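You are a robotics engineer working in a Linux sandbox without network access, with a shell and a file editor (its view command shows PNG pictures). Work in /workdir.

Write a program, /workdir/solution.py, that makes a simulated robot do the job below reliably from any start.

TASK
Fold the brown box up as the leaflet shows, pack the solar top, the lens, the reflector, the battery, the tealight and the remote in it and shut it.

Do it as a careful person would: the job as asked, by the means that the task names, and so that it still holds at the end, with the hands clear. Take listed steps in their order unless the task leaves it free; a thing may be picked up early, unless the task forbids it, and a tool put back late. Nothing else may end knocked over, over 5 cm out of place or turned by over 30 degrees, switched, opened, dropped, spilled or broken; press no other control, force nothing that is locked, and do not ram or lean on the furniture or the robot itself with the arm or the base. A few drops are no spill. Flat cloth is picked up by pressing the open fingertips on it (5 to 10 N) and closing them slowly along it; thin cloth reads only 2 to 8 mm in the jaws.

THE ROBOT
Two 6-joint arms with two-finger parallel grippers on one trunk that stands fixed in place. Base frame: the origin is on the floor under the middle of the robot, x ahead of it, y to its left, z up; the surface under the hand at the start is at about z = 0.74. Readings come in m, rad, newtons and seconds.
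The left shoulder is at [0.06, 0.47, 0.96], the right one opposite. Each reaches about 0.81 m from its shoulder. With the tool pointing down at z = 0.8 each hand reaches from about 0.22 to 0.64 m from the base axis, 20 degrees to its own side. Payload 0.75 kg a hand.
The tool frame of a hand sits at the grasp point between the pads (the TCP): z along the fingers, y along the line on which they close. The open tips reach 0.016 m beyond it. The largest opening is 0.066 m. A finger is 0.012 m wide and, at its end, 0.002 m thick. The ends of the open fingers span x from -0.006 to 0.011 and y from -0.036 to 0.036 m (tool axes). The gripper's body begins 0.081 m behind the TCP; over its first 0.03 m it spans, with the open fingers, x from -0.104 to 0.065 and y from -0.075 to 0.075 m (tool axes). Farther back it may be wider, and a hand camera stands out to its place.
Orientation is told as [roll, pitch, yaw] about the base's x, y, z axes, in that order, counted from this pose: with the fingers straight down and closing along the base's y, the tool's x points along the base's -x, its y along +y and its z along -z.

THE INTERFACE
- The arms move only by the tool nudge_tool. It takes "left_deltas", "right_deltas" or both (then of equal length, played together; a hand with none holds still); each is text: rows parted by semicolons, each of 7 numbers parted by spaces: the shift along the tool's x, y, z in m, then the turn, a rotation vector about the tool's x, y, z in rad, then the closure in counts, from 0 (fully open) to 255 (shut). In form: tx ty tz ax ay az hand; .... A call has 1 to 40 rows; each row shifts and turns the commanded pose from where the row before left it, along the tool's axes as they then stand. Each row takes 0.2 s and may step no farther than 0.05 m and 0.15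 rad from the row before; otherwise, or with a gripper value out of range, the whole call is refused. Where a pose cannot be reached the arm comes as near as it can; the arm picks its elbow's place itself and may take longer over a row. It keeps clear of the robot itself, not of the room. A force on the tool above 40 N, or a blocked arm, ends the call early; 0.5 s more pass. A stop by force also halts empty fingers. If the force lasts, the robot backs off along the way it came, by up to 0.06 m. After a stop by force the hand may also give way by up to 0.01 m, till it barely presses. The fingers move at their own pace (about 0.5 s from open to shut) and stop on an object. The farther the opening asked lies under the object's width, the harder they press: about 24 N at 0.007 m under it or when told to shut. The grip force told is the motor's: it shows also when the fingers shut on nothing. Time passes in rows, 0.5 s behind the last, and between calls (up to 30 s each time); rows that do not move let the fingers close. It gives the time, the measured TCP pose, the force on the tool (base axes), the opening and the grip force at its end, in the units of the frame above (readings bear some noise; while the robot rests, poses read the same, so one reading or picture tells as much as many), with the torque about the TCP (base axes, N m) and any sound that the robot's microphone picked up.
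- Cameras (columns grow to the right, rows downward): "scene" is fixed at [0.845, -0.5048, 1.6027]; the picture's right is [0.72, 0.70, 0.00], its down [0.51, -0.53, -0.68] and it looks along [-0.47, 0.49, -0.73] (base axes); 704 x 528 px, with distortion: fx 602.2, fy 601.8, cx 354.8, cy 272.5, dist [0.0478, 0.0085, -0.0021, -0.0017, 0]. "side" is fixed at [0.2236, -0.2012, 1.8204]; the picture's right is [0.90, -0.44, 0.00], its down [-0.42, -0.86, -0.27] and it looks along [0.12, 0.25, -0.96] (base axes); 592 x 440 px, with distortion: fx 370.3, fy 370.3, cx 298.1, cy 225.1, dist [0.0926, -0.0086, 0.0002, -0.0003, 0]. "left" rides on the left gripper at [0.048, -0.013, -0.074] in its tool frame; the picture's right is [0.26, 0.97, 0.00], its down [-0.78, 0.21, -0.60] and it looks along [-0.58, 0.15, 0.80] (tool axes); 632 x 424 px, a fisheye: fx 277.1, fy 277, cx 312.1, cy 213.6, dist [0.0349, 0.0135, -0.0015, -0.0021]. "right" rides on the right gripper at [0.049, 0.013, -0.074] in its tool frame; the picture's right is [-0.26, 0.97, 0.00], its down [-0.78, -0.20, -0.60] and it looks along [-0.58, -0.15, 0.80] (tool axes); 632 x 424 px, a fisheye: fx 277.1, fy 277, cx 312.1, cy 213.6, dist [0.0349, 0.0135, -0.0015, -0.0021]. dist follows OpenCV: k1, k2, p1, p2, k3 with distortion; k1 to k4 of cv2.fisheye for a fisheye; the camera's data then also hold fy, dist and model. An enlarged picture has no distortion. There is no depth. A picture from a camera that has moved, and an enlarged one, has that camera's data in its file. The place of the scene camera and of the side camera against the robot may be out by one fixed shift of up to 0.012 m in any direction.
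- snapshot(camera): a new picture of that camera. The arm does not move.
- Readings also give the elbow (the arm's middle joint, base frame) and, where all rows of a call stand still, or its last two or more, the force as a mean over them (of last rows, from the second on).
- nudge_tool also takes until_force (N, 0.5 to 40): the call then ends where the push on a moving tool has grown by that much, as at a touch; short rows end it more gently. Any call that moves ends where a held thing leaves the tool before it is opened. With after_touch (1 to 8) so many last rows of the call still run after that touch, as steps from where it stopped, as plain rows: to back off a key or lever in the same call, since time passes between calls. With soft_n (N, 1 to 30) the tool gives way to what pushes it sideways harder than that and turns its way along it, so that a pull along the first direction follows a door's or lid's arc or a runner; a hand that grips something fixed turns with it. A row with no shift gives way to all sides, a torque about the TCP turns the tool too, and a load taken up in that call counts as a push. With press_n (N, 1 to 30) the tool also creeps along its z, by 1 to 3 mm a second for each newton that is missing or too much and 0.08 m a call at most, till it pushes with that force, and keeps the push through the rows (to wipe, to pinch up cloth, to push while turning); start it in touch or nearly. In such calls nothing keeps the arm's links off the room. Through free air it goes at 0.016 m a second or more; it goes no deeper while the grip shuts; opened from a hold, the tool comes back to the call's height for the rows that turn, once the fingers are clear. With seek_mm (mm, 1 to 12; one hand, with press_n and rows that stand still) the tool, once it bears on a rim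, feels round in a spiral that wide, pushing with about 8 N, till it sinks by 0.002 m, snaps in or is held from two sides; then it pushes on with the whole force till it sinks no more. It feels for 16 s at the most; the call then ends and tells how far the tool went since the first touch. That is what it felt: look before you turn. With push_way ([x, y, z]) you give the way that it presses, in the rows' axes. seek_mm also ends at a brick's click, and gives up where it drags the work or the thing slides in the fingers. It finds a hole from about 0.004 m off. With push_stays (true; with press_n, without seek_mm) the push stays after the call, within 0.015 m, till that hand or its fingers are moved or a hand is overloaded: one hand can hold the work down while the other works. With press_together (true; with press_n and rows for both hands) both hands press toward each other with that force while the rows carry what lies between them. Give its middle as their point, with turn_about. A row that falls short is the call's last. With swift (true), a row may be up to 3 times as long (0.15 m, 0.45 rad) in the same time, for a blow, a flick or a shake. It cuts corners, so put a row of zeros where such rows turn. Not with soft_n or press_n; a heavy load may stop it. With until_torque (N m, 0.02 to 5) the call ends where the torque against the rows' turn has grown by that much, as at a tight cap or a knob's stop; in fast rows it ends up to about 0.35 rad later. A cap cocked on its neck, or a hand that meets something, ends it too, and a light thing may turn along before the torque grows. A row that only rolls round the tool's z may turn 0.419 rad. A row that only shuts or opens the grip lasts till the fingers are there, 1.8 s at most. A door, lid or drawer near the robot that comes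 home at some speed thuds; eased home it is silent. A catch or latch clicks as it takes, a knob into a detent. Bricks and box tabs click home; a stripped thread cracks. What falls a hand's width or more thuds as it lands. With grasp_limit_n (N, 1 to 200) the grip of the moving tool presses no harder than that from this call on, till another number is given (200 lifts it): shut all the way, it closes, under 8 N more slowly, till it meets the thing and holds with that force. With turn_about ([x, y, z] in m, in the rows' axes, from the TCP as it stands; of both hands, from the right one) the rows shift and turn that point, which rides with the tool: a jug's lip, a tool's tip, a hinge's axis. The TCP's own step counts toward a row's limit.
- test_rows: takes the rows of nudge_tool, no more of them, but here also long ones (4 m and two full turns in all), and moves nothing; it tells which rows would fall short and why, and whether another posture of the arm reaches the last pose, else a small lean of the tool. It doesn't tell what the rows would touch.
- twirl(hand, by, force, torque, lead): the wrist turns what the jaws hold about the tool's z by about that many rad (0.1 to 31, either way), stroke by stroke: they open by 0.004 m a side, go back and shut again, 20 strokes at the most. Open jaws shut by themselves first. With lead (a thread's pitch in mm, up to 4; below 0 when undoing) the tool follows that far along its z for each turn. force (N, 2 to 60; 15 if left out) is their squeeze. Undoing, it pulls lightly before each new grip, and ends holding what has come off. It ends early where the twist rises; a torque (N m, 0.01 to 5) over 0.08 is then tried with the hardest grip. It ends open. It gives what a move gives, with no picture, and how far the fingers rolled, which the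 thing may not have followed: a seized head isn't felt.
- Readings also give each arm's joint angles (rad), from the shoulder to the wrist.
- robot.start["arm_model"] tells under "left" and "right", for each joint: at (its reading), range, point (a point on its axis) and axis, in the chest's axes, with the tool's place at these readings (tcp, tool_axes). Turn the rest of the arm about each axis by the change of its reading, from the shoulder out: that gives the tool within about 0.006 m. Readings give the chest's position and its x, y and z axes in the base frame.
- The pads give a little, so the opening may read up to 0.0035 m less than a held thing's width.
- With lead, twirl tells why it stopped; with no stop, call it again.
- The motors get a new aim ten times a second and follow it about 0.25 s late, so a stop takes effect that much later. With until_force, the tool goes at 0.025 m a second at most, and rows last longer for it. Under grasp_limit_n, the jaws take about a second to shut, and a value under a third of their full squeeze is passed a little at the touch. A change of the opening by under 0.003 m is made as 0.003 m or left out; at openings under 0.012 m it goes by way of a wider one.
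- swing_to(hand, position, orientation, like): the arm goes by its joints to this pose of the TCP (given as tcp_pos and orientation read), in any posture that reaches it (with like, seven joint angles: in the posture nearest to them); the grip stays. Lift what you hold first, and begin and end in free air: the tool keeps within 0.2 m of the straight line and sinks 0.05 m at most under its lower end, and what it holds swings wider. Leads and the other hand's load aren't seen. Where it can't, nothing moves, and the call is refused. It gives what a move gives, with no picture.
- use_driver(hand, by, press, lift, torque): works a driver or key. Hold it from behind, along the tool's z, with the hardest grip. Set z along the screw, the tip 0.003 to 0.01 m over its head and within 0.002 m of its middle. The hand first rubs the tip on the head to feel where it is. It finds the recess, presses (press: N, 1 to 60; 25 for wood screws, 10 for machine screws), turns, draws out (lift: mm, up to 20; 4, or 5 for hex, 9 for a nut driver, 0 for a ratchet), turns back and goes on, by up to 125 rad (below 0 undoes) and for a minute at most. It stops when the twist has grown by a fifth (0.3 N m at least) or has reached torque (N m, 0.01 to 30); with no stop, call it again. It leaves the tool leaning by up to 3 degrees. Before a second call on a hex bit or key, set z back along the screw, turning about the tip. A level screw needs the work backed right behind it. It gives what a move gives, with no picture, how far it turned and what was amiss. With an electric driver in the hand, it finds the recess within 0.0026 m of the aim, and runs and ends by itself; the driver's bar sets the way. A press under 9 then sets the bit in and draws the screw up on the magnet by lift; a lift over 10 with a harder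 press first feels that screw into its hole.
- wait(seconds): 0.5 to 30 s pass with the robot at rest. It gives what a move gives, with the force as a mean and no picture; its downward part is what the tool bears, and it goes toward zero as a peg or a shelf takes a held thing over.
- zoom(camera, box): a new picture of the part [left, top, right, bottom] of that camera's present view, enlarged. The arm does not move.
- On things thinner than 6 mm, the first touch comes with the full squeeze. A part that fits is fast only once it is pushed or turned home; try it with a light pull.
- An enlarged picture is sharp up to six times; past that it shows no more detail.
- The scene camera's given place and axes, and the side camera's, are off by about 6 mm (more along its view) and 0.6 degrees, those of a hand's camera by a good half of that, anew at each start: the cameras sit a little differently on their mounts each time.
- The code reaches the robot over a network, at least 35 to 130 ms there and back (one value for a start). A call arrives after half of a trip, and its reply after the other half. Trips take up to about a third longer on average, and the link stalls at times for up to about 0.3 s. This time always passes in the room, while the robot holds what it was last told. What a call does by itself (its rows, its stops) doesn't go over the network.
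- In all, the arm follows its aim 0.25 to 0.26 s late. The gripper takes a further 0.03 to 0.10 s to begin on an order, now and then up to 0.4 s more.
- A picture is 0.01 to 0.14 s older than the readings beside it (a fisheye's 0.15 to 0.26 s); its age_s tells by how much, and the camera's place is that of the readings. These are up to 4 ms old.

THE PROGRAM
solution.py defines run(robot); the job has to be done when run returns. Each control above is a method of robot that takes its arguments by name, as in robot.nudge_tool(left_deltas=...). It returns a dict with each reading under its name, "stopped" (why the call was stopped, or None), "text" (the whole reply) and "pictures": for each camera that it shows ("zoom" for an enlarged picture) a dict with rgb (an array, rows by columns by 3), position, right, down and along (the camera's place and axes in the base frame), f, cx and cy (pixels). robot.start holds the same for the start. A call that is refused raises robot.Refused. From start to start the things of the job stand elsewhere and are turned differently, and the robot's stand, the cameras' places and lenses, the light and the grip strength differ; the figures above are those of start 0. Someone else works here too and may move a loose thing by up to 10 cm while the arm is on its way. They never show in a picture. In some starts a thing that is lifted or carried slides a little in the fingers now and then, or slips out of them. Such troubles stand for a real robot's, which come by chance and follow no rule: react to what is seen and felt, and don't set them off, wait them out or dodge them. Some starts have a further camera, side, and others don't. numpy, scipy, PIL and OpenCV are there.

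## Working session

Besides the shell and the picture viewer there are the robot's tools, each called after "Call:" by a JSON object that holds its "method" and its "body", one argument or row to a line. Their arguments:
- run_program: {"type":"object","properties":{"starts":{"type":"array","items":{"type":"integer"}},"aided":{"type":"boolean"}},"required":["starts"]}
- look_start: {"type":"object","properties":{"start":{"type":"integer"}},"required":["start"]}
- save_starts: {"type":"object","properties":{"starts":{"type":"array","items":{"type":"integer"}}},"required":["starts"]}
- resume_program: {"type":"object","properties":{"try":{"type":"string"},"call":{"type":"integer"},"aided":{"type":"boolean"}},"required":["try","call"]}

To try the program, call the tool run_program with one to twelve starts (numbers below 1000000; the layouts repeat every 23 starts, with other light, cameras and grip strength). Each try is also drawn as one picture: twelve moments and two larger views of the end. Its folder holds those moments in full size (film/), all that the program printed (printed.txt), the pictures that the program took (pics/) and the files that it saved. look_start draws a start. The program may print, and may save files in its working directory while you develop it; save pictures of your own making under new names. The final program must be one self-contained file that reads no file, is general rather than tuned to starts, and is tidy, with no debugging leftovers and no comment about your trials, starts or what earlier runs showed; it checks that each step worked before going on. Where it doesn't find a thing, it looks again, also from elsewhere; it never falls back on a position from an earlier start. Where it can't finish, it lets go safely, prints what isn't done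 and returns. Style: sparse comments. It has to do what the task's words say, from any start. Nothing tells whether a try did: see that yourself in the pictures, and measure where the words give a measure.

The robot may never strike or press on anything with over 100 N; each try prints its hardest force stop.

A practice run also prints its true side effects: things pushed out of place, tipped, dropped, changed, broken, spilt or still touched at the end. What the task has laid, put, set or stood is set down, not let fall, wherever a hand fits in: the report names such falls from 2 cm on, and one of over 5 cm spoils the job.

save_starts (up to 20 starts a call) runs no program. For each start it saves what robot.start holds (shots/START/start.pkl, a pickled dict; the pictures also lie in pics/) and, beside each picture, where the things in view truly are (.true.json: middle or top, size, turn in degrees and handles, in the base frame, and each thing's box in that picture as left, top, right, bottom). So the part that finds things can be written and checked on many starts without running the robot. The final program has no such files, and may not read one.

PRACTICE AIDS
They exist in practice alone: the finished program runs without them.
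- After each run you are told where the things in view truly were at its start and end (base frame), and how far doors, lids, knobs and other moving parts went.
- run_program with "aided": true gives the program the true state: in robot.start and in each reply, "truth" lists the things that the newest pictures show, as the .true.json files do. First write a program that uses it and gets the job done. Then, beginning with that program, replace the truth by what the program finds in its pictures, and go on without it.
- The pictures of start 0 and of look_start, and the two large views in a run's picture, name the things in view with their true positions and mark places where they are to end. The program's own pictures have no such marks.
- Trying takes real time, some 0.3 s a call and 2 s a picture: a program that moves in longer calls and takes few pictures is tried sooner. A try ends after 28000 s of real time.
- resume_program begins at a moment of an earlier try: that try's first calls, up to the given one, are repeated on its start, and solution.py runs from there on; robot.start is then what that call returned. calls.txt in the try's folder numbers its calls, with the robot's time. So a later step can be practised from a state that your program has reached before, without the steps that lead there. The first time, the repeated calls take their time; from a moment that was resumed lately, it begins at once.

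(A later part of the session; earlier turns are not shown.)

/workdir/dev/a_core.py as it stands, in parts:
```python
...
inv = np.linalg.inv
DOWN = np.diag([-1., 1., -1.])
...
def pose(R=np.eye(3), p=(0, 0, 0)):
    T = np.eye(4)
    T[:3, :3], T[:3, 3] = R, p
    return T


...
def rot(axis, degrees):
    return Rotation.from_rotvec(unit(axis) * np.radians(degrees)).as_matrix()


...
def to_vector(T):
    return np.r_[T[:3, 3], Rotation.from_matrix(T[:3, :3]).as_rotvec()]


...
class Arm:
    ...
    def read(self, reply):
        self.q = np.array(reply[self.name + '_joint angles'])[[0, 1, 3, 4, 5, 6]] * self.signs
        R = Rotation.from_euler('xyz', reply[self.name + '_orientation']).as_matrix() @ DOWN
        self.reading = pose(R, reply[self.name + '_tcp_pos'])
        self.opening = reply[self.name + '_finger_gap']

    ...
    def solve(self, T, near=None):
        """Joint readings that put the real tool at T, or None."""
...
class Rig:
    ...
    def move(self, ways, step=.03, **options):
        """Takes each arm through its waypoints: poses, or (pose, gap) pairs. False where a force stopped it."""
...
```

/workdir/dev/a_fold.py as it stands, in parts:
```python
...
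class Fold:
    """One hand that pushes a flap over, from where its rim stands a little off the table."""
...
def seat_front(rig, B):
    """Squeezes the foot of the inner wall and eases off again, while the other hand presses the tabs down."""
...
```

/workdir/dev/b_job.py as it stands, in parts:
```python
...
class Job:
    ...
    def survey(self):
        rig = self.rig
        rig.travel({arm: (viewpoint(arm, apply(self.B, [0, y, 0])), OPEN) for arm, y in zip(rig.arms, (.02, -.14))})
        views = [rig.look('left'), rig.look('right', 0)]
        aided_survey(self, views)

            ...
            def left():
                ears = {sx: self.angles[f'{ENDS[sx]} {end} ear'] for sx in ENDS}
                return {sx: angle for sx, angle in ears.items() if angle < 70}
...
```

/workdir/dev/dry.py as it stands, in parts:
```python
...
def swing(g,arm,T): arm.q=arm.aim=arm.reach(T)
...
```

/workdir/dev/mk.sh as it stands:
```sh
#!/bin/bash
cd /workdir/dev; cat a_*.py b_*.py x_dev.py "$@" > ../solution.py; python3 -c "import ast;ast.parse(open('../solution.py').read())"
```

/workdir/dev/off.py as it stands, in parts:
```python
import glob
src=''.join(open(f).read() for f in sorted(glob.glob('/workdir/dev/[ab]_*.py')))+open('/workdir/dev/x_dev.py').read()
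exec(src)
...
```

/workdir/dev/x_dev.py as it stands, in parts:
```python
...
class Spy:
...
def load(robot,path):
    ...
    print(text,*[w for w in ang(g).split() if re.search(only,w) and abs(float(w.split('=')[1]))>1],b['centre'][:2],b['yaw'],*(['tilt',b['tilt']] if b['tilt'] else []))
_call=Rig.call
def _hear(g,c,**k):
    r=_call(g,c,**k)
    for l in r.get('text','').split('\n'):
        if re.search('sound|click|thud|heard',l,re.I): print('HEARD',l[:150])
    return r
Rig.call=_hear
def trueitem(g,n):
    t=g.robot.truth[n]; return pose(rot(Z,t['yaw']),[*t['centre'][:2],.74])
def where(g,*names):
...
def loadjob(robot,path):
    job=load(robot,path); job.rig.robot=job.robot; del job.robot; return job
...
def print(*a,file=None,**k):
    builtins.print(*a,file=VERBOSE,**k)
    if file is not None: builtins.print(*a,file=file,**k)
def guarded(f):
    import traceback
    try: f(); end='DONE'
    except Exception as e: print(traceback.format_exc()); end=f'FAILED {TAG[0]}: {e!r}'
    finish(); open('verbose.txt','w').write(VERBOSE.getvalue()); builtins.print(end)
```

Call:
{"method": "run_program", "body": {
  "starts": [17,20,14,8,15],
  "aided": true
}}

```text
start 17: the program ran to its end; ended at 1405 s after 740 calls; force stops 0; side effects: none; picture: runs/053_start17/film.png
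truly, at the start (base frame, m): brown box middle [0.39, -0.06, 0.741], turned -154.0 degrees; solar top middle [0.317, 0.252, 0.75], turned -1.0 degrees; brown box inside top [0.391, -0.062, 0.743], turned -154.0 degrees; lens middle [0.291, 0.403, 0.751], turned -30.0 degrees; reflector middle [0.481, 0.204, 0.752], turned -30.0 degrees; battery middle [0.4, 0.375, 0.748], turned -4.0 degrees; tealight middle [0.468, 0.363, 0.753], turned -13.0 degrees; remote middle [0.555, 0.349, 0.748], turned -1.0 degrees; brown box front wall middle [0.332, 0.059, 0.741], turned to -0.0 degrees (shut 90.0, open 0.0); brown box right front ear middle [0.218, 0.003, 0.741], turned to -0.0 degrees (shut 90.0, open 0.0); brown box wall top middle [0.319, 0.084, 0.741], turned to -0.0 degrees (shut 90.0, open 0.0); brown box inner wall middle [0.307, 0.11, 0.741], turned to 0.0 degrees (shut 90.0, open 0.0); brown box right side middle [0.276, -0.116, 0.741], turned to 0.0 degrees (shut 90.0, open 0.0); brown box left front ear middle [0.446, 0.114, 0.741], turned to -0.0 degrees (shut 90.0, open 0.0); brown box left side middle [0.504, -0.005, 0.741], turned to 0.0 degrees (shut 90.0, open 0.0); brown box back wall middle [0.448, -0.179, 0.741], turned to -0.0 degrees (shut 90.0, open 0.0)
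truly, at the end (base frame, m): brown box middle [0.385, 0.189, 0.742], turned 174.0 degrees; solar top middle [0.26, 0.235, 0.75], turned 28.0 degrees; brown box inside top [0.385, 0.187, 0.743], turned 174.0 degrees; lens middle [0.347, 0.138, 0.754], turned -51.0 degrees; reflector middle [0.426, 0.182, 0.756], turned -50.0 degrees; battery middle [0.35, 0.193, 0.752], turned -96.0 degrees; tealight middle [0.353, 0.248, 0.756], turned -51.0 degrees; remote middle [0.433, 0.236, 0.751], turned -96.0 degrees; brown box right front ear middle [0.324, 0.299, 0.767], turned to 89.6 degrees (shut 90.0, open 0.0); brown box right lid wing middle [0.242, -0.061, 0.742], turned to 0.8 degrees (shut 90.0, open 0.0); brown box lid flap middle [0.347, -0.191, 0.742], turned to 0.4 degrees (shut 90.0, open 0.0); brown box lid middle [0.359, -0.069, 0.741], turned to 0.0 degrees (shut 90.0, open 0.0); brown box right side middle [0.284, 0.199, 0.767], turned to 90.4 degrees (shut 90.0, open 0.0); brown box wall top middle [0.395, 0.292, 0.793], turned to 83.0 degrees (shut 90.0, open 0.0); brown box front wall middle [0.396, 0.295, 0.767], turned to 89.5 degrees (shut 90.0, open 0.0); brown box inner wall middle [0.395, 0.288, 0.768], turned to 96.2 degrees (shut 90.0, open 0.0)
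truly, parts that move: brown box front wall turns from 90 (shut) to 0 (open) degrees: -0 at the start, -0.1 to 91.1 on the way, 89.5 at the end; brown box right front ear turns from 90 (shut) to 0 (open) degrees: -0 at the start, -71.5 to 157.1 on the way, 89.6 at the end; brown box wall top turns from 90 (shut) to 0 (open) degrees: -0 at the start, -0 to 98.3 on the way, 83 at the end; brown box inner wall turns from 90 (shut) to 0 (open) degrees: 0 at the start, 0 to 110.4 on the way, 96.2 at the end; brown box right side turns from 90 (shut) to 0 (open) degrees: 0 at the start, 0 to 158.8 on the way, 90.4 at the end; brown box left front ear turns from 90 (shut) to 0 (open) degrees: -0 at the start, -26.8 to 152.2 on the way, 89.6 at the end; brown box left side turns from 90 (shut) to 0 (open) degrees: 0 at the start, 0 to 145.8 on the way, 88.8 at the end; brown box back wall turns from 90 (shut) to 0 (open) degrees: -0 at the start, -3.1 to 12.4 on the way, -0 at the end
FAILED folding the far wing in: Trouble('folding the far wing in')

start 20: the program ran to its end; ended at 1384 s after 725 calls; force stops 0; side effects: none; picture: runs/053_start20/film.png
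truly, at the start (base frame, m): brown box middle [0.433, -0.095, 0.741], turned 167.0 degrees; solar top middle [0.335, 0.221, 0.75], turned 26.0 degrees; brown box inside top [0.432, -0.097, 0.743], turned 167.0 degrees; lens middle [0.365, 0.314, 0.751], turned 1.0 degrees; reflector middle [0.485, 0.199, 0.752], turned 24.0 degrees; battery middle [0.445, 0.293, 0.748], turned -27.0 degrees; tealight middle [0.559, 0.229, 0.753], turned 34.0 degrees; remote middle [0.471, 0.384, 0.748], turned 10.0 degrees; brown box right side middle [0.309, -0.068, 0.741], turned to 0.0 degrees (shut 90.0, open 0.0); brown box right front ear middle [0.338, 0.062, 0.741], turned to -0.0 degrees (shut 90.0, open 0.0); brown box front wall middle [0.462, 0.034, 0.741], turned to -0.0 degrees (shut 90.0, open 0.0); brown box wall top middle [0.468, 0.062, 0.741], turned to -0.0 degrees (shut 90.0, open 0.0); brown box right back ear middle [0.28, -0.196, 0.741], turned to 0.0 degrees (shut 90.0, open 0.0); brown box inner wall middle [0.474, 0.09, 0.741], turned to 0.0 degrees (shut 90.0, open 0.0); brown box back wall middle [0.404, -0.224, 0.741], turned to -0.0 degrees (shut 90.0, open 0.0); stock carton middle [0.485, 0.645, 0.765], turned -91.0 degrees
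truly, at the end (base frame, m): brown box middle [0.39, 0.193, 0.742], turned 176.0 degrees; solar top middle [0.427, 0.325, 0.75], turned 8.0 degrees; brown box inside top [0.39, 0.192, 0.743], turned 176.0 degrees; lens middle [0.346, 0.138, 0.754], turned -19.0 degrees; reflector middle [0.429, 0.188, 0.756], turned 6.0 degrees; battery middle [0.35, 0.198, 0.752], turned -94.0 degrees; tealight middle [0.353, 0.25, 0.756], turned -3.0 degrees; remote middle [0.434, 0.248, 0.751], turned -94.0 degrees; brown box right lid wing middle [0.255, -0.061, 0.742], turned to 0.7 degrees (shut 90.0, open 0.0); brown box right front ear middle [0.325, 0.301, 0.767], turned to 89.6 degrees (shut 90.0, open 0.0); brown box lid flap middle [0.364, -0.188, 0.742], turned to 0.3 degrees (shut 90.0, open 0.0); brown box lid middle [0.372, -0.065, 0.741], turned to 0.0 degrees (shut 90.0, open 0.0); brown box right side middle [0.289, 0.2, 0.767], turned to 90.4 degrees (shut 90.0, open 0.0); brown box wall top middle [0.397, 0.297, 0.793], turned to 87.5 degrees (shut 90.0, open 0.0); brown box front wall middle [0.397, 0.3, 0.767], turned to 89.4 degrees (shut 90.0, open 0.0); brown box inner wall middle [0.396, 0.293, 0.768], turned to 91.7 degrees (shut 90.0, open 0.0)
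truly, parts that move: brown box right side turns from 90 (shut) to 0 (open) degrees: 0 at the start, -0.1 to 158.1 on the way, 90.4 at the end; brown box right front ear turns from 90 (shut) to 0 (open) degrees: -0 at the start, -69.2 to 159 on the way, 89.6 at the end; brown box front wall turns from 90 (shut) to 0 (open) degrees: -0 at the start, -0.1 to 90.9 on the way, 89.4 at the end; brown box wall top turns from 90 (shut) to 0 (open) degrees: -0 at the start, -0 to 98.3 on the way, 87.5 at the end; brown box right back ear turns from 90 (shut) to 0 (open) degrees: 0 at the start, -69.1 to 154.5 on the way, 89.8 at the end; brown box inner wall turns from 90 (shut) to 0 (open) degrees: 0 at the start, 0 to 110.1 on the way, 91.7 at the end; brown box back wall turns from 90 (shut) to 0 (open) degrees: -0 at the start, -3.2 to 12.1 on the way, -0 at the end; brown box lid flap turns from 90 (shut) to 0 (open) degrees: 0 at the start, 0 to 0.4 on the way, 0.3 at the end
FAILED folding the far wing in: Trouble('folding the far wing in')

start 14: the program ran to its end; ended at 1346 s after 690 calls; force stops 0; side effects: none; picture: runs/053_start14/film.png
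truly, at the start (base frame, m): brown box middle [0.416, -0.064, 0.741], turned 174.0 degrees; solar top middle [0.357, 0.218, 0.75], turned -3.0 degrees; brown box inside top [0.415, -0.065, 0.743], turned 174.0 degrees; lens middle [0.341, 0.322, 0.751], turned -23.0 degrees; reflector middle [0.449, 0.211, 0.752], turned -23.0 degrees; battery middle [0.442, 0.337, 0.748], turned 18.0 degrees; tealight middle [0.519, 0.215, 0.753], turned 7.0 degrees; remote middle [0.642, 0.23, 0.748], turned -4.0 degrees; brown box right side middle [0.289, -0.049, 0.741], turned to 0.0 degrees (shut 90.0, open 0.0); brown box right front ear middle [0.304, 0.082, 0.741], turned to -0.0 degrees (shut 90.0, open 0.0); brown box front wall middle [0.43, 0.068, 0.741], turned to -0.0 degrees (shut 90.0, open 0.0); brown box wall top middle [0.434, 0.096, 0.741], turned to -0.0 degrees (shut 90.0, open 0.0); brown box inner wall middle [0.437, 0.125, 0.741], turned to 0.0 degrees (shut 90.0, open 0.0); brown box right back ear middle [0.275, -0.18, 0.741], turned to 0.0 degrees (shut 90.0, open 0.0); brown box back wall middle [0.401, -0.195, 0.741], turned to -0.0 degrees (shut 90.0, open 0.0); brown box left side middle [0.542, -0.078, 0.741], turned to 0.0 degrees (shut 90.0, open 0.0)
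truly, at the end (base frame, m): brown box middle [0.384, 0.192, 0.741], turned 173.0 degrees; solar top middle [0.418, 0.13, 0.753], turned -36.0 degrees; brown box inside top [0.384, 0.19, 0.743], turned 173.0 degrees; lens middle [0.34, 0.138, 0.754], turned -38.0 degrees; reflector middle [0.423, 0.183, 0.755], turned -36.0 degrees; battery middle [0.35, 0.204, 0.751], turned -98.0 degrees; tealight middle [0.355, 0.256, 0.756], turned -21.0 degrees; remote middle [0.433, 0.243, 0.751], turned -98.0 degrees; brown box right front ear middle [0.326, 0.303, 0.767], turned to 89.6 degrees (shut 90.0, open 0.0); brown box lid flap middle [0.337, -0.187, 0.742], turned to 0.2 degrees (shut 90.0, open 0.0); brown box right lid wing middle [0.235, -0.054, 0.742], turned to 0.8 degrees (shut 90.0, open 0.0); brown box lid middle [0.352, -0.065, 0.741], turned to 0.0 degrees (shut 90.0, open 0.0); brown box right side middle [0.284, 0.204, 0.767], turned to 89.9 degrees (shut 90.0, open 0.0); brown box wall top middle [0.397, 0.295, 0.793], turned to 87.4 degrees (shut 90.0, open 0.0); brown box front wall middle [0.398, 0.298, 0.767], turned to 89.4 degrees (shut 90.0, open 0.0); brown box inner wall middle [0.397, 0.291, 0.768], turned to 91.8 degrees (shut 90.0, open 0.0)
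truly, parts that move: brown box right side turns from 90 (shut) to 0 (open) degrees: 0 at the start, -0.1 to 153.3 on the way, 89.9 at the end; brown box right front ear turns from 90 (shut) to 0 (open) degrees: -0 at the start, -53.8 to 155.7 on the way, 89.6 at the end; brown box front wall turns from 90 (shut) to 0 (open) degrees: -0 at the start, -0.1 to 90.8 on the way, 89.4 at the end; brown box wall top turns from 90 (shut) to 0 (open) degrees: -0 at the start, -0 to 98.2 on the way, 87.4 at the end; brown box inner wall turns from 90 (shut) to 0 (open) degrees: 0 at the start, 0 to 110 on the way, 91.8 at the end; brown box right back ear turns from 90 (shut) to 0 (open) degrees: 0 at the start, -53.7 to 156.6 on the way, 90.9 at the end; brown box back wall turns from 90 (shut) to 0 (open) degrees: -0 at the start, -3.2 to 12 on the way, -0 at the end; brown box left side turns from 90 (shut) to 0 (open) degrees: 0 at the start, 0 to 151.5 on the way, 89.8 at the end
FAILED folding the far wing in: Trouble('folding the far wing in')

start 8: the program ran to its end; ended at 1443 s after 729 calls; force stops 0; side effects: none; picture: runs/053_start8/film.png
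truly, at the start (base frame, m): brown box middle [0.41, -0.03, 0.741], turned 165.0 degrees; solar top middle [0.28, 0.269, 0.75], turned -10.0 degrees; brown box inside top [0.409, -0.031, 0.743], turned 165.0 degrees; lens middle [0.265, 0.374, 0.751], turned -22.0 degrees; reflector middle [0.406, 0.276, 0.752], turned -12.0 degrees; battery middle [0.393, 0.367, 0.748], turned -7.0 degrees; tealight middle [0.562, 0.226, 0.753], turned -6.0 degrees; remote middle [0.5, 0.35, 0.748], turned -16.0 degrees; brown box right side middle [0.287, 0.004, 0.741], turned to 0.0 degrees (shut 90.0, open 0.0); brown box right front ear middle [0.322, 0.132, 0.741], turned to -0.0 degrees (shut 90.0, open 0.0); brown box right back ear middle [0.252, -0.123, 0.741], turned to 0.0 degrees (shut 90.0, open 0.0); brown box front wall middle [0.445, 0.098, 0.741], turned to -0.0 degrees (shut 90.0, open 0.0); brown box wall top middle [0.452, 0.126, 0.741], turned to -0.0 degrees (shut 90.0, open 0.0); brown box inner wall middle [0.46, 0.153, 0.741], turned to 0.0 degrees (shut 90.0, open 0.0); brown box back wall middle [0.374, -0.157, 0.741], turned to -0.0 degrees (shut 90.0, open 0.0); brown box left side middle [0.532, -0.064, 0.741], turned to 0.0 degrees (shut 90.0, open 0.0)
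truly, at the end (base frame, m): brown box middle [0.387, 0.19, 0.741], turned 174.0 degrees; solar top middle [0.421, 0.128, 0.753], turned -19.0 degrees; brown box inside top [0.387, 0.188, 0.743], turned 174.0 degrees; lens middle [0.345, 0.133, 0.754], turned -36.0 degrees; reflector middle [0.427, 0.184, 0.755], turned -20.0 degrees; battery middle [0.348, 0.201, 0.751], turned -96.0 degrees; tealight middle [0.354, 0.256, 0.756], turned -50.0 degrees; remote middle [0.431, 0.245, 0.751], turned -95.0 degrees; brown box right lid wing middle [0.243, -0.059, 0.742], turned to 0.7 degrees (shut 90.0, open 0.0); brown box lid flap middle [0.348, -0.19, 0.742], turned to 0.2 degrees (shut 90.0, open 0.0); brown box lid middle [0.36, -0.068, 0.741], turned to 0.0 degrees (shut 90.0, open 0.0); brown box right side middle [0.286, 0.201, 0.767], turned to 90.2 degrees (shut 90.0, open 0.0); brown box wall top middle [0.397, 0.293, 0.793], turned to 84.9 degrees (shut 90.0, open 0.0); brown box front wall middle [0.398, 0.296, 0.767], turned to 89.5 degrees (shut 90.0, open 0.0); brown box inner wall middle [0.397, 0.289, 0.768], turned to 94.3 degrees (shut 90.0, open 0.0); brown box left lid wing middle [0.475, -0.083, 0.748], turned to 19.9 degrees (shut 90.0, open 0.0)
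truly, parts that move: brown box right side turns from 90 (shut) to 0 (open) degrees: 0 at the start, -0.1 to 156.2 on the way, 90.2 at the end; brown box right front ear turns from 90 (shut) to 0 (open) degrees: -0 at the start, -63 to 155.4 on the way, 89.6 at the end; brown box right back ear turns from 90 (shut) to 0 (open) degrees: 0 at the start, -62.9 to 154.9 on the way, 90.5 at the end; brown box front wall turns from 90 (shut) to 0 (open) degrees: -0 at the start, -0.1 to 91.1 on the way, 89.5 at the end; brown box wall top turns from 90 (shut) to 0 (open) degrees: -0 at the start, -0 to 97.4 on the way, 84.9 at the end; brown box inner wall turns from 90 (shut) to 0 (open) degrees: 0 at the start, 0 to 110.3 on the way, 94.3 at the end; brown box back wall turns from 90 (shut) to 0 (open) degrees: -0 at the start, -3.1 to 12.6 on the way, -0 at the end; brown box left side turns from 90 (shut) to 0 (open) degrees: 0 at the start, 0 to 147 on the way, 89 at the end
FAILED folding the far wing in: Trouble('folding the far wing in')

start 15: the program ran to its end; ended at 1421 s after 709 calls; force stops 0; side effects: none; picture: runs/053_start15/film.png
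truly, at the start (base frame, m): brown box middle [0.478, 0.006, 0.741], turned 165.0 degrees; solar top middle [0.34, 0.224, 0.75], turned -26.0 degrees; brown box inside top [0.478, 0.004, 0.743], turned 165.0 degrees; lens middle [0.344, 0.304, 0.751], turned 9.0 degrees; reflector middle [0.421, 0.277, 0.752], turned 16.0 degrees; battery middle [0.445, 0.345, 0.748], turned 6.0 degrees; tealight middle [0.522, 0.266, 0.753], turned -15.0 degrees; remote middle [0.535, 0.35, 0.748], turned 33.0 degrees; brown box right back ear middle [0.321, -0.087, 0.741], turned to 0.0 degrees (shut 90.0, open 0.0); brown box right side middle [0.355, 0.04, 0.741], turned to 0.0 degrees (shut 90.0, open 0.0); brown box back wall middle [0.443, -0.122, 0.741], turned to -0.0 degrees (shut 90.0, open 0.0); brown box right lid wing middle [0.295, -0.216, 0.741], turned to 0.0 degrees (shut 90.0, open 0.0); brown box right front ear middle [0.391, 0.167, 0.741], turned to -0.0 degrees (shut 90.0, open 0.0); brown box lid middle [0.409, -0.244, 0.741], turned to 0.0 degrees (shut 90.0, open 0.0); brown box front wall middle [0.513, 0.133, 0.741], turned to -0.0 degrees (shut 90.0, open 0.0); brown box left back ear middle [0.565, -0.155, 0.741], turned to 0.0 degrees (shut 90.0, open 0.0)
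truly, at the end (base frame, m): brown box middle [0.385, 0.196, 0.741], turned 173.0 degrees; solar top middle [0.418, 0.133, 0.753], turned -52.0 degrees; brown box inside top [0.385, 0.194, 0.743], turned 173.0 degrees; lens middle [0.336, 0.141, 0.754], turned -9.0 degrees; reflector middle [0.423, 0.187, 0.755], turned 6.0 degrees; battery middle [0.347, 0.207, 0.751], turned -98.0 degrees; tealight middle [0.354, 0.26, 0.756], turned -53.0 degrees; remote middle [0.435, 0.243, 0.751], turned 82.0 degrees; brown box right front ear middle [0.326, 0.308, 0.767], turned to 89.6 degrees (shut 90.0, open 0.0); brown box lid flap middle [0.337, -0.183, 0.742], turned to 0.2 degrees (shut 90.0, open 0.0); brown box right lid wing middle [0.236, -0.05, 0.742], turned to 0.7 degrees (shut 90.0, open 0.0); brown box lid middle [0.352, -0.061, 0.741], turned to 0.0 degrees (shut 90.0, open 0.0); brown box right side middle [0.284, 0.209, 0.767], turned to 89.8 degrees (shut 90.0, open 0.0); brown box wall top middle [0.398, 0.299, 0.793], turned to 87.6 degrees (shut 90.0, open 0.0); brown box front wall middle [0.399, 0.302, 0.767], turned to 89.4 degrees (shut 90.0, open 0.0); brown box inner wall middle [0.398, 0.295, 0.768], turned to 91.6 degrees (shut 90.0, open 0.0)
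truly, parts that move: brown box right back ear turns from 90 (shut) to 0 (open) degrees: 0 at the start, -48.8 to 157.5 on the way, 90 at the end; brown box right side turns from 90 (shut) to 0 (open) degrees: 0 at the start, 0 to 151.8 on the way, 89.8 at the end; brown box back wall turns from 90 (shut) to 0 (open) degrees: -0 at the start, -3.1 to 12.1 on the way, -0 at the end; brown box right lid wing turns from 90 (shut) to 0 (open) degrees: 0 at the start, 0 to 1.4 on the way, 0.7 at the end; brown box right front ear turns from 90 (shut) to 0 (open) degrees: -0 at the start, -48.8 to 155.8 on the way, 89.6 at the end; brown box lid turns from 90 (shut) to 0 (open) degrees: 0 at the start, -4.8 to 2.7 on the way, 0 at the end; brown box front wall turns from 90 (shut) to 0 (open) degrees: -0 at the start, -0.1 to 90.6 on the way, 89.4 at the end; brown box left back ear turns from 90 (shut) to 0 (open) degrees: 0 at the start, -71.6 to 150.3 on the way, 87.6 at the end
FAILED folding the far wing in: Trouble('folding the far wing in')
```

```bash
cd /workdir; for d in $(ls -d runs/* | tail -5); do echo $d; grep -v "^JUMP" $d/out.txt | sed 's/JUMP.*//' | tr -s ' \n' ' ' | sed 's/.*\(folding the front wall\)/\1/' | cut -c1-1500; echo; done
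```

```text
runs/053_start14
folding the front wall -> far side=90 front wall=90 wall top=76 inner wall=103 back wall=0 [0.393, -0.104] -2 seating the tabs -> wall top=91 inner wall=88 [0.393, -0.104] -2 moving the box -> [0.393, 0.021] 0 solar top lens reflector battery tealight remote -> [0.393, 0.021] 0 moving the box -> [0.399, 0.181] -1 creasing the far wing -> far wing=20 [0.394, 0.186] -1 folding the far wing in -> [0.391, 0.187] -3 folding the far wing in 1 -> [0.388, 0.189] -5 folding the far wing in 2 -> [0.384, 0.192] -7 

runs/053_start15
folding the front wall -> far side=90 front wall=90 wall top=76 inner wall=102 back wall=0 [0.401, -0.095] 0 seating the tabs -> wall top=91 inner wall=88 [0.402, -0.093] 0 moving the box -> [0.391, 0.02] -1 solar top lens reflector battery tealight remote -> [0.391, 0.02] -1 moving the box -> [0.398, 0.181] -1 creasing the far wing -> far wing=23 [0.395, 0.19] -1 folding the far wing in -> [0.392, 0.192] -3 folding the far wing in 1 -> [0.389, 0.194] -5 folding the far wing in 2 -> [0.385, 0.196] -7 

runs/053_start17
folding the front wall -> near front ear=90 far side=89 far front ear=90 front wall=90 wall top=77 inner wall=102 back wall=0 [0.401, -0.101] 1 seating the tabs -> wall top=85 inner wall=94 [0.401, -0.104] 1 moving the box -> [0.389, 0.019] -1 solar top lens reflector battery tealight remote -> [0.389, 0.019] -1 moving the box -> [0.398, 0.177] 0 creasing the far wing -> far wing=23 [0.393, 0.185] 0 folding the far wing in -> [0.391, 0.185] -2 folding the far wing in 1 -> [0.388, 0.187] -4 folding the far wing in 2 -> [0.385, 0.189] -6 

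runs/053_start20
folding the front wall -> near front ear=90 far side=90 front wall=90 wall top=78 inner wall=101 back wall=0 [0.403, -0.097] -1 seating the tabs -> wall top=90 inner wall=89 [0.403, -0.095] 0 moving the box -> [0.39, 0.021] 0 solar top lens reflector battery tealight remote -> [0.39, 0.021] 0 moving the box -> [0.401, 0.18] 1 creasing the far wing -> far wing=24 [0.4, 0.189] 2 folding the far wing in -> [0.397, 0.19] 0 folding the far wing in 1 -> [0.393, 0.191] -2 folding the far wing in 2 -> [0.39, 0.193] -4 

runs/053_start8
folding the front wall -> far side=88 far front ear=90 front wall=90 wall top=70 inner wall=108 back wall=0 [0.401, -0.104] 1 seating the tabs -> wall top=74 inner wall=105 [0.401, -0.106] 1 seating the tabs 1 -> wall top=89 inner wall=90 [0.402, -0.106] 1 moving the box -> [0.391, 0.022] 0 solar top lens reflector battery tealight remote -> [0.391, 0.022] 0 moving the box -> [0.401, 0.179] -1 creasing the far wing -> far wing=20 wall top=85 inner wall=94 [0.395, 0.186] -1 folding the far wing in -> [0.392, 0.188] -2 folding the far wing in 1 -> [0.39, 0.188] -4 folding the far wing in 2 -> [0.387, 0.19] -6 
```

```bash
cd /workdir && awk '/## folding the far wing in 0/,/## folding the far wing in 1/' runs/053_start8/verbose.txt | cut -c1-150 | head -8; for s in 17 20; do awk '/## solar top/,/## lens/' runs/053_start$s/verbose.txt | cut -c1-150; done; for s in 8 17; do awk '/## seating the tabs 0/,/## moving/' runs/053_start$s/verbose.txt | cut -c1-150; done; grep -h "JUMP" runs/053*/out.txt | grep -v "brown box"; sed -n '/^4[0-4][0-9] /p' runs/053_start20/calls.txt | cut -c1-60 | sed -n '15,40p'
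```

```text
## folding the far wing in 0 call 611
folding the far wing in  a 22.5 e -2.8 1.0 b 1.7 -0.6 Fside=89.1 Flidwing=23.1 [0.393, 0.187] 178.0
 a 32.5 e -5.0 -1.8 b 4.5 0.2 Fside=89.1 Flidwing=28.0 [0.393, 0.187] 178.0
 a 42.5 e -6.2 5.7 b 8.2 -4.0 Fside=89.1 Flidwing=20.0 [0.392, 0.188] 178.0
 a 52.5 e -0.6 2.7 b 7.7 -7.0 Fside=89.1 Flidwing=20.0 [0.392, 0.188] 178.0
 a 62.5 e -3.5 1.1 b 8.5 -8.9 Fside=89.1 Flidwing=20.0 [0.392, 0.188] 178.0
 a 72.5 e -3.6 1.1 b 9.0 -10.9 Fside=89.1 Flidwing=20.0 [0.392, 0.188] 178.0
 a 82.5 e -2.3 0.7 b 8.4 -12.7 Fside=89.1 Flidwing=20.0 [0.392, 0.188] 178.0
## solar top 0 call 403
solar top JUMP solar top 410 [0.317, 0.252, 0.75] [0.278, 0.213, 0.75] 0.076
solar top 0.0 [-115.3  189.    10. ] 0
## lens 0 call 429
## solar top 0 call 373
solar top JUMP solar top 380 [0.335, 0.221, 0.75] [0.42, 0.202, 0.75] 0.108
solar top 0.0 [ 30. 181.  10.] 0
## lens 0 call 397
## seating the tabs 0 call 357
seating the tabs  pinched 8.0 fwall=90.0 walltop=70.6 innerwall=109.6 [0.401, -0.106] -179.0
 pressed [-90.8  79.2  56.8] fwall=90.0 walltop=70.6 innerwall=109.5 [0.401, -0.106] -179.0
 gap 8.4 fwall=90.0 walltop=70.7 innerwall=109.4 [0.401, -0.106] -179.0
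 gap 8.0 fwall=90.0 walltop=70.8 innerwall=109.4 [0.401, -0.106] -179.0
 gap 11.2 fwall=89.7 walltop=73.2 innerwall=105.6 [0.401, -0.106] -179.0
 gap 14.0 fwall=89.7 walltop=74.3 innerwall=104.6 [0.401, -0.106] -179.0
resync right [ 0.3  0.3 -0.1 -0.  -0.1  0.4]
  -> wall top=74 inner wall=105 [0.401, -0.106] 1
## seating the tabs 1 call 382
seating the tabs 1 pinched 8.0 fwall=89.8 walltop=75.3 innerwall=105.0 [0.4, -0.105] -179.0
 pressed [-85.5  97.8  54.3] fwall=89.8 walltop=75.9 innerwall=104.4 [0.402, -0.106] -179.0 tilt 1
 gap 8.4 fwall=89.7 walltop=76.9 innerwall=103.5 [0.402, -0.105] -179.0 tilt 1
 gap 8.0 fwall=89.7 walltop=77.6 innerwall=102.8 [0.402, -0.105] -179.0 tilt 1
HEARD heard: click, click
 gap 11.2 fwall=90.1 walltop=87.9 innerwall=91.3 [0.402, -0.105] -179.0
 gap 14.0 fwall=90.1 walltop=89.0 innerwall=90.2 [0.402, -0.105] -179.0
  -> wall top=89 inner wall=90 [0.402, -0.106] 1
## moving the box 0 call 405
## seating the tabs 0 call 361
seating the tabs  pinched 8.2 fwall=89.7 walltop=77.7 innerwall=102.7 [0.401, -0.104] -179.0
 pressed [-88.8  98.4  52.3] fwall=89.7 walltop=78.4 innerwall=102.0 [0.401, -0.104] -179.0
 gap 8.6 fwall=89.7 walltop=78.9 innerwall=101.5 [0.401, -0.104] -179.0
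HEARD heard: click, click
 gap 9.4 fwall=89.6 walltop=81.8 innerwall=98.7 [0.401, -0.104] -179.0
 gap 11.3 fwall=89.5 walltop=84.0 innerwall=95.2 [0.401, -0.104] -179.0
 gap 14.0 fwall=89.5 walltop=84.6 innerwall=94.6 [0.401, -0.104] -179.0
resync right [ 0.4  0.3 -0.1 -0.  -0.3  0.4]
  -> wall top=85 inner wall=94 [0.401, -0.104] 1
## moving the box 0 call 386
solar top JUMP solar top 410 [0.317, 0.252, 0.75] [0.278, 0.213, 0.75] 0.076
solar top JUMP solar top 380 [0.335, 0.221, 0.75] [0.42, 0.202, 0.75] 0.108
414 854.9 s nudge_tool
415 856.0 s nudge_tool
416 856.8 s nudge_tool
417 857.6 s nudge_tool
418 858.4 s nudge_tool
419 859.5 s wait
420 859.6 s snapshot
421 861.2 s nudge_tool
422 863.5 s nudge_tool
423 872.0 s nudge_tool
424 873.0 s nudge_tool
425 874.1 s wait
426 874.2 s snapshot
427 880.2 s nudge_tool
428 881.4 s wait
429 881.4 s snapshot
430 882.6 s nudge_tool
431 883.3 s nudge_tool
432 884.1 s nudge_tool
433 884.9 s nudge_tool
434 885.6 s nudge_tool
435 886.8 s nudge_tool
436 887.6 s nudge_tool
437 888.4 s nudge_tool
438 889.1 s nudge_tool
439 889.9 s nudge_tool
```

```bash
cd /workdir
python3 - <<'E'
p='/workdir/dev/x_dev.py'; s=open(p).read()
s=s.replace("""        if re.search('sound|click|thud|heard',l,re.I): print('HEARD',l[:150])
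""","""        if re.search('sound|click|thud|heard',l,re.I): print('HEARD',l[:150])
        elif l.strip() and not re.match(r'(left|right)_|clock|chest',l):
            key=re.sub(r'[-\\d.]+','#',l)
            if key not in SEEN or re.search('short|clear|near',l): SEEN.add(key); print('TEXT',g.robot.n,c,l[:260])
""").replace("_call=Rig.call","SEEN=set()\n_call=Rig.call")
open(p,'w').write(s)
E
cat > dev/x32.py <<'E'
def run(robot):
    def f():
        job=loadjob(robot,'053_start8/c357')
        seat_front(job.rig,job.B); job.survey()
    guarded(f)
E
dev/mk.sh x32.py
```

```text
(no output)
```

Call:
{"method": "resume_program", "body": {
  "try": "053_start8",
  "call": 357,
  "aided": true
}}

```text
start 8: the program ran to its end; ended at 801 s after 25 calls; force stops 0; side effects: none; picture: runs/054_start8/film.png
truly, at the start (base frame, m): brown box middle [0.41, -0.03, 0.741], turned 165.0 degrees; solar top middle [0.28, 0.269, 0.75], turned -10.0 degrees; brown box inside top [0.409, -0.031, 0.743], turned 165.0 degrees; lens middle [0.265, 0.374, 0.751], turned -22.0 degrees; reflector middle [0.406, 0.276, 0.752], turned -12.0 degrees; battery middle [0.393, 0.367, 0.748], turned -7.0 degrees; tealight middle [0.562, 0.226, 0.753], turned -6.0 degrees; remote middle [0.5, 0.35, 0.748], turned -16.0 degrees; brown box right side middle [0.287, 0.004, 0.741], turned to 0.0 degrees (shut 90.0, open 0.0); brown box right front ear middle [0.322, 0.132, 0.741], turned to -0.0 degrees (shut 90.0, open 0.0); brown box right back ear middle [0.252, -0.123, 0.741], turned to 0.0 degrees (shut 90.0, open 0.0); brown box front wall middle [0.445, 0.098, 0.741], turned to -0.0 degrees (shut 90.0, open 0.0); brown box wall top middle [0.452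, 0.126, 0.741], turned to -0.0 degrees (shut 90.0, open 0.0); brown box inner wall middle [0.46, 0.153, 0.741], turned to 0.0 degrees (shut 90.0, open 0.0); brown box back wall middle [0.374, -0.157, 0.741], turned to -0.0 degrees (shut 90.0, open 0.0); brown box left side middle [0.532, -0.064, 0.741], turned to 0.0 degrees (shut 90.0, open 0.0)
truly, at the end (base frame, m): brown box middle [0.401, -0.107, 0.742], turned -179.0 degrees; solar top middle [0.28, 0.269, 0.75], turned -10.0 degrees; brown box inside top [0.401, -0.109, 0.743], turned -179.0 degrees; lens middle [0.265, 0.374, 0.751], turned -22.0 degrees; reflector middle [0.406, 0.276, 0.752], turned -12.0 degrees; battery middle [0.393, 0.367, 0.748], turned -7.0 degrees; tealight middle [0.562, 0.226, 0.753], turned -6.0 degrees; remote middle [0.5, 0.35, 0.748], turned -16.0 degrees; brown box right lid wing middle [0.287, -0.372, 0.742], turned to 0.9 degrees (shut 90.0, open 0.0); brown box wall top middle [0.399, -0.004, 0.794], turned to 69.5 degrees (shut 90.0, open 0.0); brown box front wall middle [0.399, 0.0, 0.767], turned to 89.8 degrees (shut 90.0, open 0.0); brown box inner wall middle [0.399, -0.007, 0.77], turned to 108.9 degrees (shut 90.0, open 0.0); brown box right back ear middle [0.329, -0.211, 0.767], turned to 90.9 degrees (shut 90.0, open 0.0); brown box lid middle [0.404, -0.366, 0.741], turned to 0.0 degrees (shut 90.0, open 0.0); brown box right side middle [0.299, -0.109, 0.767], turned to 90.4 degrees (shut 90.0, open 0.0); brown box left front ear middle [0.472, -0.003, 0.768], turned to 89.6 degrees (shut 90.0, open 0.0)
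truly, parts that move: brown box right side turns from 90 (shut) to 0 (open) degrees: 0 at the start, -0.1 to 156.2 on the way, 90.4 at the end; brown box right front ear turns from 90 (shut) to 0 (open) degrees: -0 at the start, -63 to 155.4 on the way, 89.6 at the end; brown box right back ear turns from 90 (shut) to 0 (open) degrees: 0 at the start, -62.9 to 154.9 on the way, 90.9 at the end; brown box front wall turns from 90 (shut) to 0 (open) degrees: -0 at the start, -0.1 to 91.1 on the way, 89.8 at the end; brown box wall top turns from 90 (shut) to 0 (open) degrees: -0 at the start, -0 to 97.4 on the way, 69.5 at the end; brown box inner wall turns from 90 (shut) to 0 (open) degrees: 0 at the start, 0 to 110.3 on the way, 108.9 at the end; brown box back wall turns from 90 (shut) to 0 (open) degrees: -0 at the start, -3.1 to 12.6 on the way, -0 at the end; brown box left side turns from 90 (shut) to 0 (open) degrees: 0 at the start, 0 to 147 on the way, 88.4 at the end
DONE
```

```bash
cd /workdir; d=$(ls -d runs/* | tail -1); cat $d/verbose.txt | cut -c1-300
```

```text
TEXT 358 nudge_tool left joints allow a turn about the tool's z of: [4.189, -1.92]
TEXT 365 nudge_tool right joints allow a turn about the tool's z of: [2.793, -3.142]
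 pinched 8.0 walltop=70.4 fwall=90.0 innerwall=109.7 [0.401, -0.107] -179.0
TEXT 366 nudge_tool right hand out of reach, approached as far as the arm can: row 8 (row 8: the arm would meet the other arm; short by 0.011 m and 0.0 rad)
TEXT 367 nudge_tool right hand out of reach, approached as far as the arm can: row 1 (row 1: the arm would meet the other arm; short by 0.013 m and 0.035 rad)
 pressed [-88.9  76.3  55.1] walltop=70.4 fwall=90.0 innerwall=109.7 [0.401, -0.107] -179.0
 gap 8.4 walltop=70.4 fwall=90.0 innerwall=109.6 [0.4, -0.107] -179.0
 gap 8.0 walltop=70.5 fwall=90.0 innerwall=109.7 [0.401, -0.107] -179.0
 gap 11.2 walltop=69.5 fwall=89.9 innerwall=109.0 [0.401, -0.107] -179.0
 gap 14.0 walltop=69.5 fwall=89.8 innerwall=108.9 [0.401, -0.107] -179.0
TEXT 376 nudge_tool right hand out of reach, approached as far as the arm can: row 3 (row 3: the arm would meet the other arm; short by 0.005 m and 0.017 rad)
resync right [ 0.3  0.3 -0.1 -0.  -0.1  0.4]
  -> [0.401, -0.107] 1
```

```bash
cd /workdir && cat > dev/x33.py <<'E'
def run(robot):
    def f():
        g=Rig(Spy(robot)); rs=np.random.RandomState(0); D=[]
        g.swing(g.right,pose(DOWN,[.3,-.35,1.0]))
        for k in range(14):
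            while True:
                TL=pose(rot(X,-rs.uniform(0,45))@rot(Y,rs.uniform(-25,10))@rot(Z,rs.choice([0,-90,180,-90])+rs.uniform(-10,10))@DOWN,[rs.uniform(.33,.46),rs.uniform(0,.1),.9])
                if g.left.solve(TL) is not None: break
            g.swing(g.left,TL); g.left.gap=rs.choice([0,.066]); g.move({g.left:[TL]})
            for j in range(8):
                R0=rot(X,rs.uniform(0,40))@rot(Y,rs.uniform(-35,10))@rot(Z,rs.choice([0,90,180,90])+rs.uniform(-10,10))@DOWN
                p0=TL[:3,3]+[rs.uniform(-.15,.08),0,rs.uniform(-.02,.06)]
                Ts=[pose(R0,p0+[0,y,0]) for y in np.arange(-.2,.06,.007)]
                qs=[g.right.solve(T) for T in Ts]
                n=next((i for i,q in enumerate(qs) if q is None),len(qs))
                if n<15: continue
                last=g.right.sent; rows=[]; gap=rs.choice([0,255])
                for T in Ts[:n]:
                    rows.append(' '.join(f'{v:.6f}' for v in to_vector(inv(last)@T))+f' {gap}'); last=T
                try: r=g.robot.test_rows(right_deltas=';'.join(rows))
                except Exception as e: print(e); continue
                D.append((g.left.sent,g.left.q,g.left.gap,Ts[:n],qs[:n],gap,r['text']))
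        pickle.dump(D,open('D.pkl','wb'))
    guarded(f)
E
dev/mk.sh x33.py
```

```text
(no output)
```

Call:
{"method": "run_program", "body": {
  "starts": [7],
  "aided": true
}}

```text
start 7: the program ran to its end; ended at 50 s after 139 calls; force stops 0; side effects: none; picture: runs/055_start7/film.png
truly, at the start (base frame, m): brown box middle [0.462, -0.051, 0.741], turned -179.0 degrees; solar top middle [0.328, 0.237, 0.75], turned 12.0 degrees; brown box inside top [0.462, -0.053, 0.743], turned -179.0 degrees; lens middle [0.311, 0.319, 0.751], turned 13.0 degrees; reflector middle [0.423, 0.219, 0.752], turned 0.0 degrees; battery middle [0.46, 0.361, 0.748], turned 7.0 degrees; tealight middle [0.532, 0.234, 0.753], turned 45.0 degrees; remote middle [0.632, 0.242, 0.748], turned 14.0 degrees; brown box right front ear middle [0.332, 0.079, 0.741], turned to -0.0 degrees (shut 90.0, open 0.0); brown box right side middle [0.335, -0.054, 0.741], turned to 0.0 degrees (shut 90.0, open 0.0); brown box inner wall middle [0.458, 0.138, 0.741], turned to 0.0 degrees (shut 90.0, open 0.0); brown box wall top middle [0.459, 0.11, 0.741], turned to -0.0 degrees (shut 90.0, open 0.0); brown box front wall middle [0.459, 0.081, 0.741], turned to -0.0 degrees (shut 90.0, open 0.0); brown box right back ear middle [0.337, -0.185, 0.741], turned to 0.0 degrees (shut 90.0, open 0.0); brown box left front ear middle [0.586, 0.084, 0.741], turned to -0.0 degrees (shut 90.0, open 0.0); brown box back wall middle [0.464, -0.184, 0.741], turned to -0.0 degrees (shut 90.0, open 0.0)
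truly, at the end (base frame, m): brown box middle [0.462, -0.051, 0.741], turned -179.0 degrees; solar top middle [0.328, 0.237, 0.75], turned 12.0 degrees; brown box inside top [0.462, -0.053, 0.743], turned -179.0 degrees; lens middle [0.311, 0.319, 0.751], turned 13.0 degrees; reflector middle [0.423, 0.219, 0.752], turned 0.0 degrees; battery middle [0.46, 0.361, 0.748], turned 7.0 degrees; tealight middle [0.532, 0.234, 0.753], turned 45.0 degrees; remote middle [0.632, 0.242, 0.748], turned 14.0 degrees; brown box front wall middle [0.459, 0.081, 0.741], turned to -0.0 degrees (shut 90.0, open 0.0); brown box wall top middle [0.459, 0.11, 0.741], turned to -0.0 degrees (shut 90.0, open 0.0); brown box right front ear middle [0.332, 0.079, 0.741], turned to -0.0 degrees (shut 90.0, open 0.0); brown box inner wall middle [0.458, 0.138, 0.741], turned to 0.0 degrees (shut 90.0, open 0.0); brown box right side middle [0.335, -0.054, 0.741], turned to 0.0 degrees (shut 90.0, open 0.0); brown box left front ear middle [0.586, 0.084, 0.741], turned to -0.0 degrees (shut 90.0, open 0.0); brown box left side middle [0.589, -0.049, 0.741], turned to 0.0 degrees (shut 90.0, open 0.0); brown box right lid wing middle [0.35, -0.316, 0.741], turned to 0.0 degrees (shut 90.0, open 0.0)
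truly, parts that move: brown box right front ear turns from 90 (shut) to 0 (open) degrees: -0 at the start, -0 to -0 on the way, -0 at the end; brown box right side turns from 90 (shut) to 0 (open) degrees: 0 at the start, 0 to 0 on the way, 0 at the end; brown box inner wall turns from 90 (shut) to 0 (open) degrees: 0 at the start, 0 to 0 on the way, 0 at the end; brown box wall top turns from 90 (shut) to 0 (open) degrees: -0 at the start, -0 to -0 on the way, -0 at the end; brown box front wall turns from 90 (shut) to 0 (open) degrees: -0 at the start, -0 to -0 on the way, -0 at the end; brown box right back ear turns from 90 (shut) to 0 (open) degrees: 0 at the start, 0 to 0 on the way, 0 at the end; brown box left front ear turns from 90 (shut) to 0 (open) degrees: -0 at the start, -0 to -0 on the way, -0 at the end; brown box back wall turns from 90 (shut) to 0 (open) degrees: -0 at the start, -0 to -0 on the way, -0 at the end
DONE
```

```bash
cd /workdir && d=$(ls -d runs/* | tail -1); head -5 $d/verbose.txt | cut -c1-300; python3 -c "
import pickle
D=pickle.load(open('$d/D.pkl','rb')); print(len(D))
for d in D[:6]: print(len(d[3]),d[-1][:400])"
```

```text
TEXT 3 nudge_tool left joints allow a turn about the tool's z of: [2.094, -3.84]
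110
26 every row is in reach
25 right hand would fall short: row 24, 25 (row 24: the arm would meet the other arm; short by 0.005 m and 0.0 rad; no clear posture reaches the last pose from here; it does with the tool turned by [0.262, 0.0, -0.035] rad about the base axes)
25 right hand would fall short: row 1, 2, 3, 4, 5, 6, 7, 8, 9, 10, 11, 12, 13, 14, 15, 16, 17, 18, 19, 20, 21, 22, 23, 24, 25 (row 1: joint 6 at its end (1 is at the shoulder); short by 0.029 m and 0.314 rad; another posture of the arm reaches the last pose)
19 right hand would fall short: row 18, 19 (row 18: the arm would meet the other arm; short by 0.009 m and 0.0 rad; no clear posture reaches the last pose from here; it does with the tool turned by [0.262, 0.0, 0.035] rad about the base axes)
33 every row is in reach
36 right hand would fall short: row 36 (row 36: the arm would meet the other arm; short by 0.007 m and 0.0 rad; no clear posture reaches the last pose from here; it does with the tool turned by [0.209, -0.157, -0.035] rad about the base axes)
```

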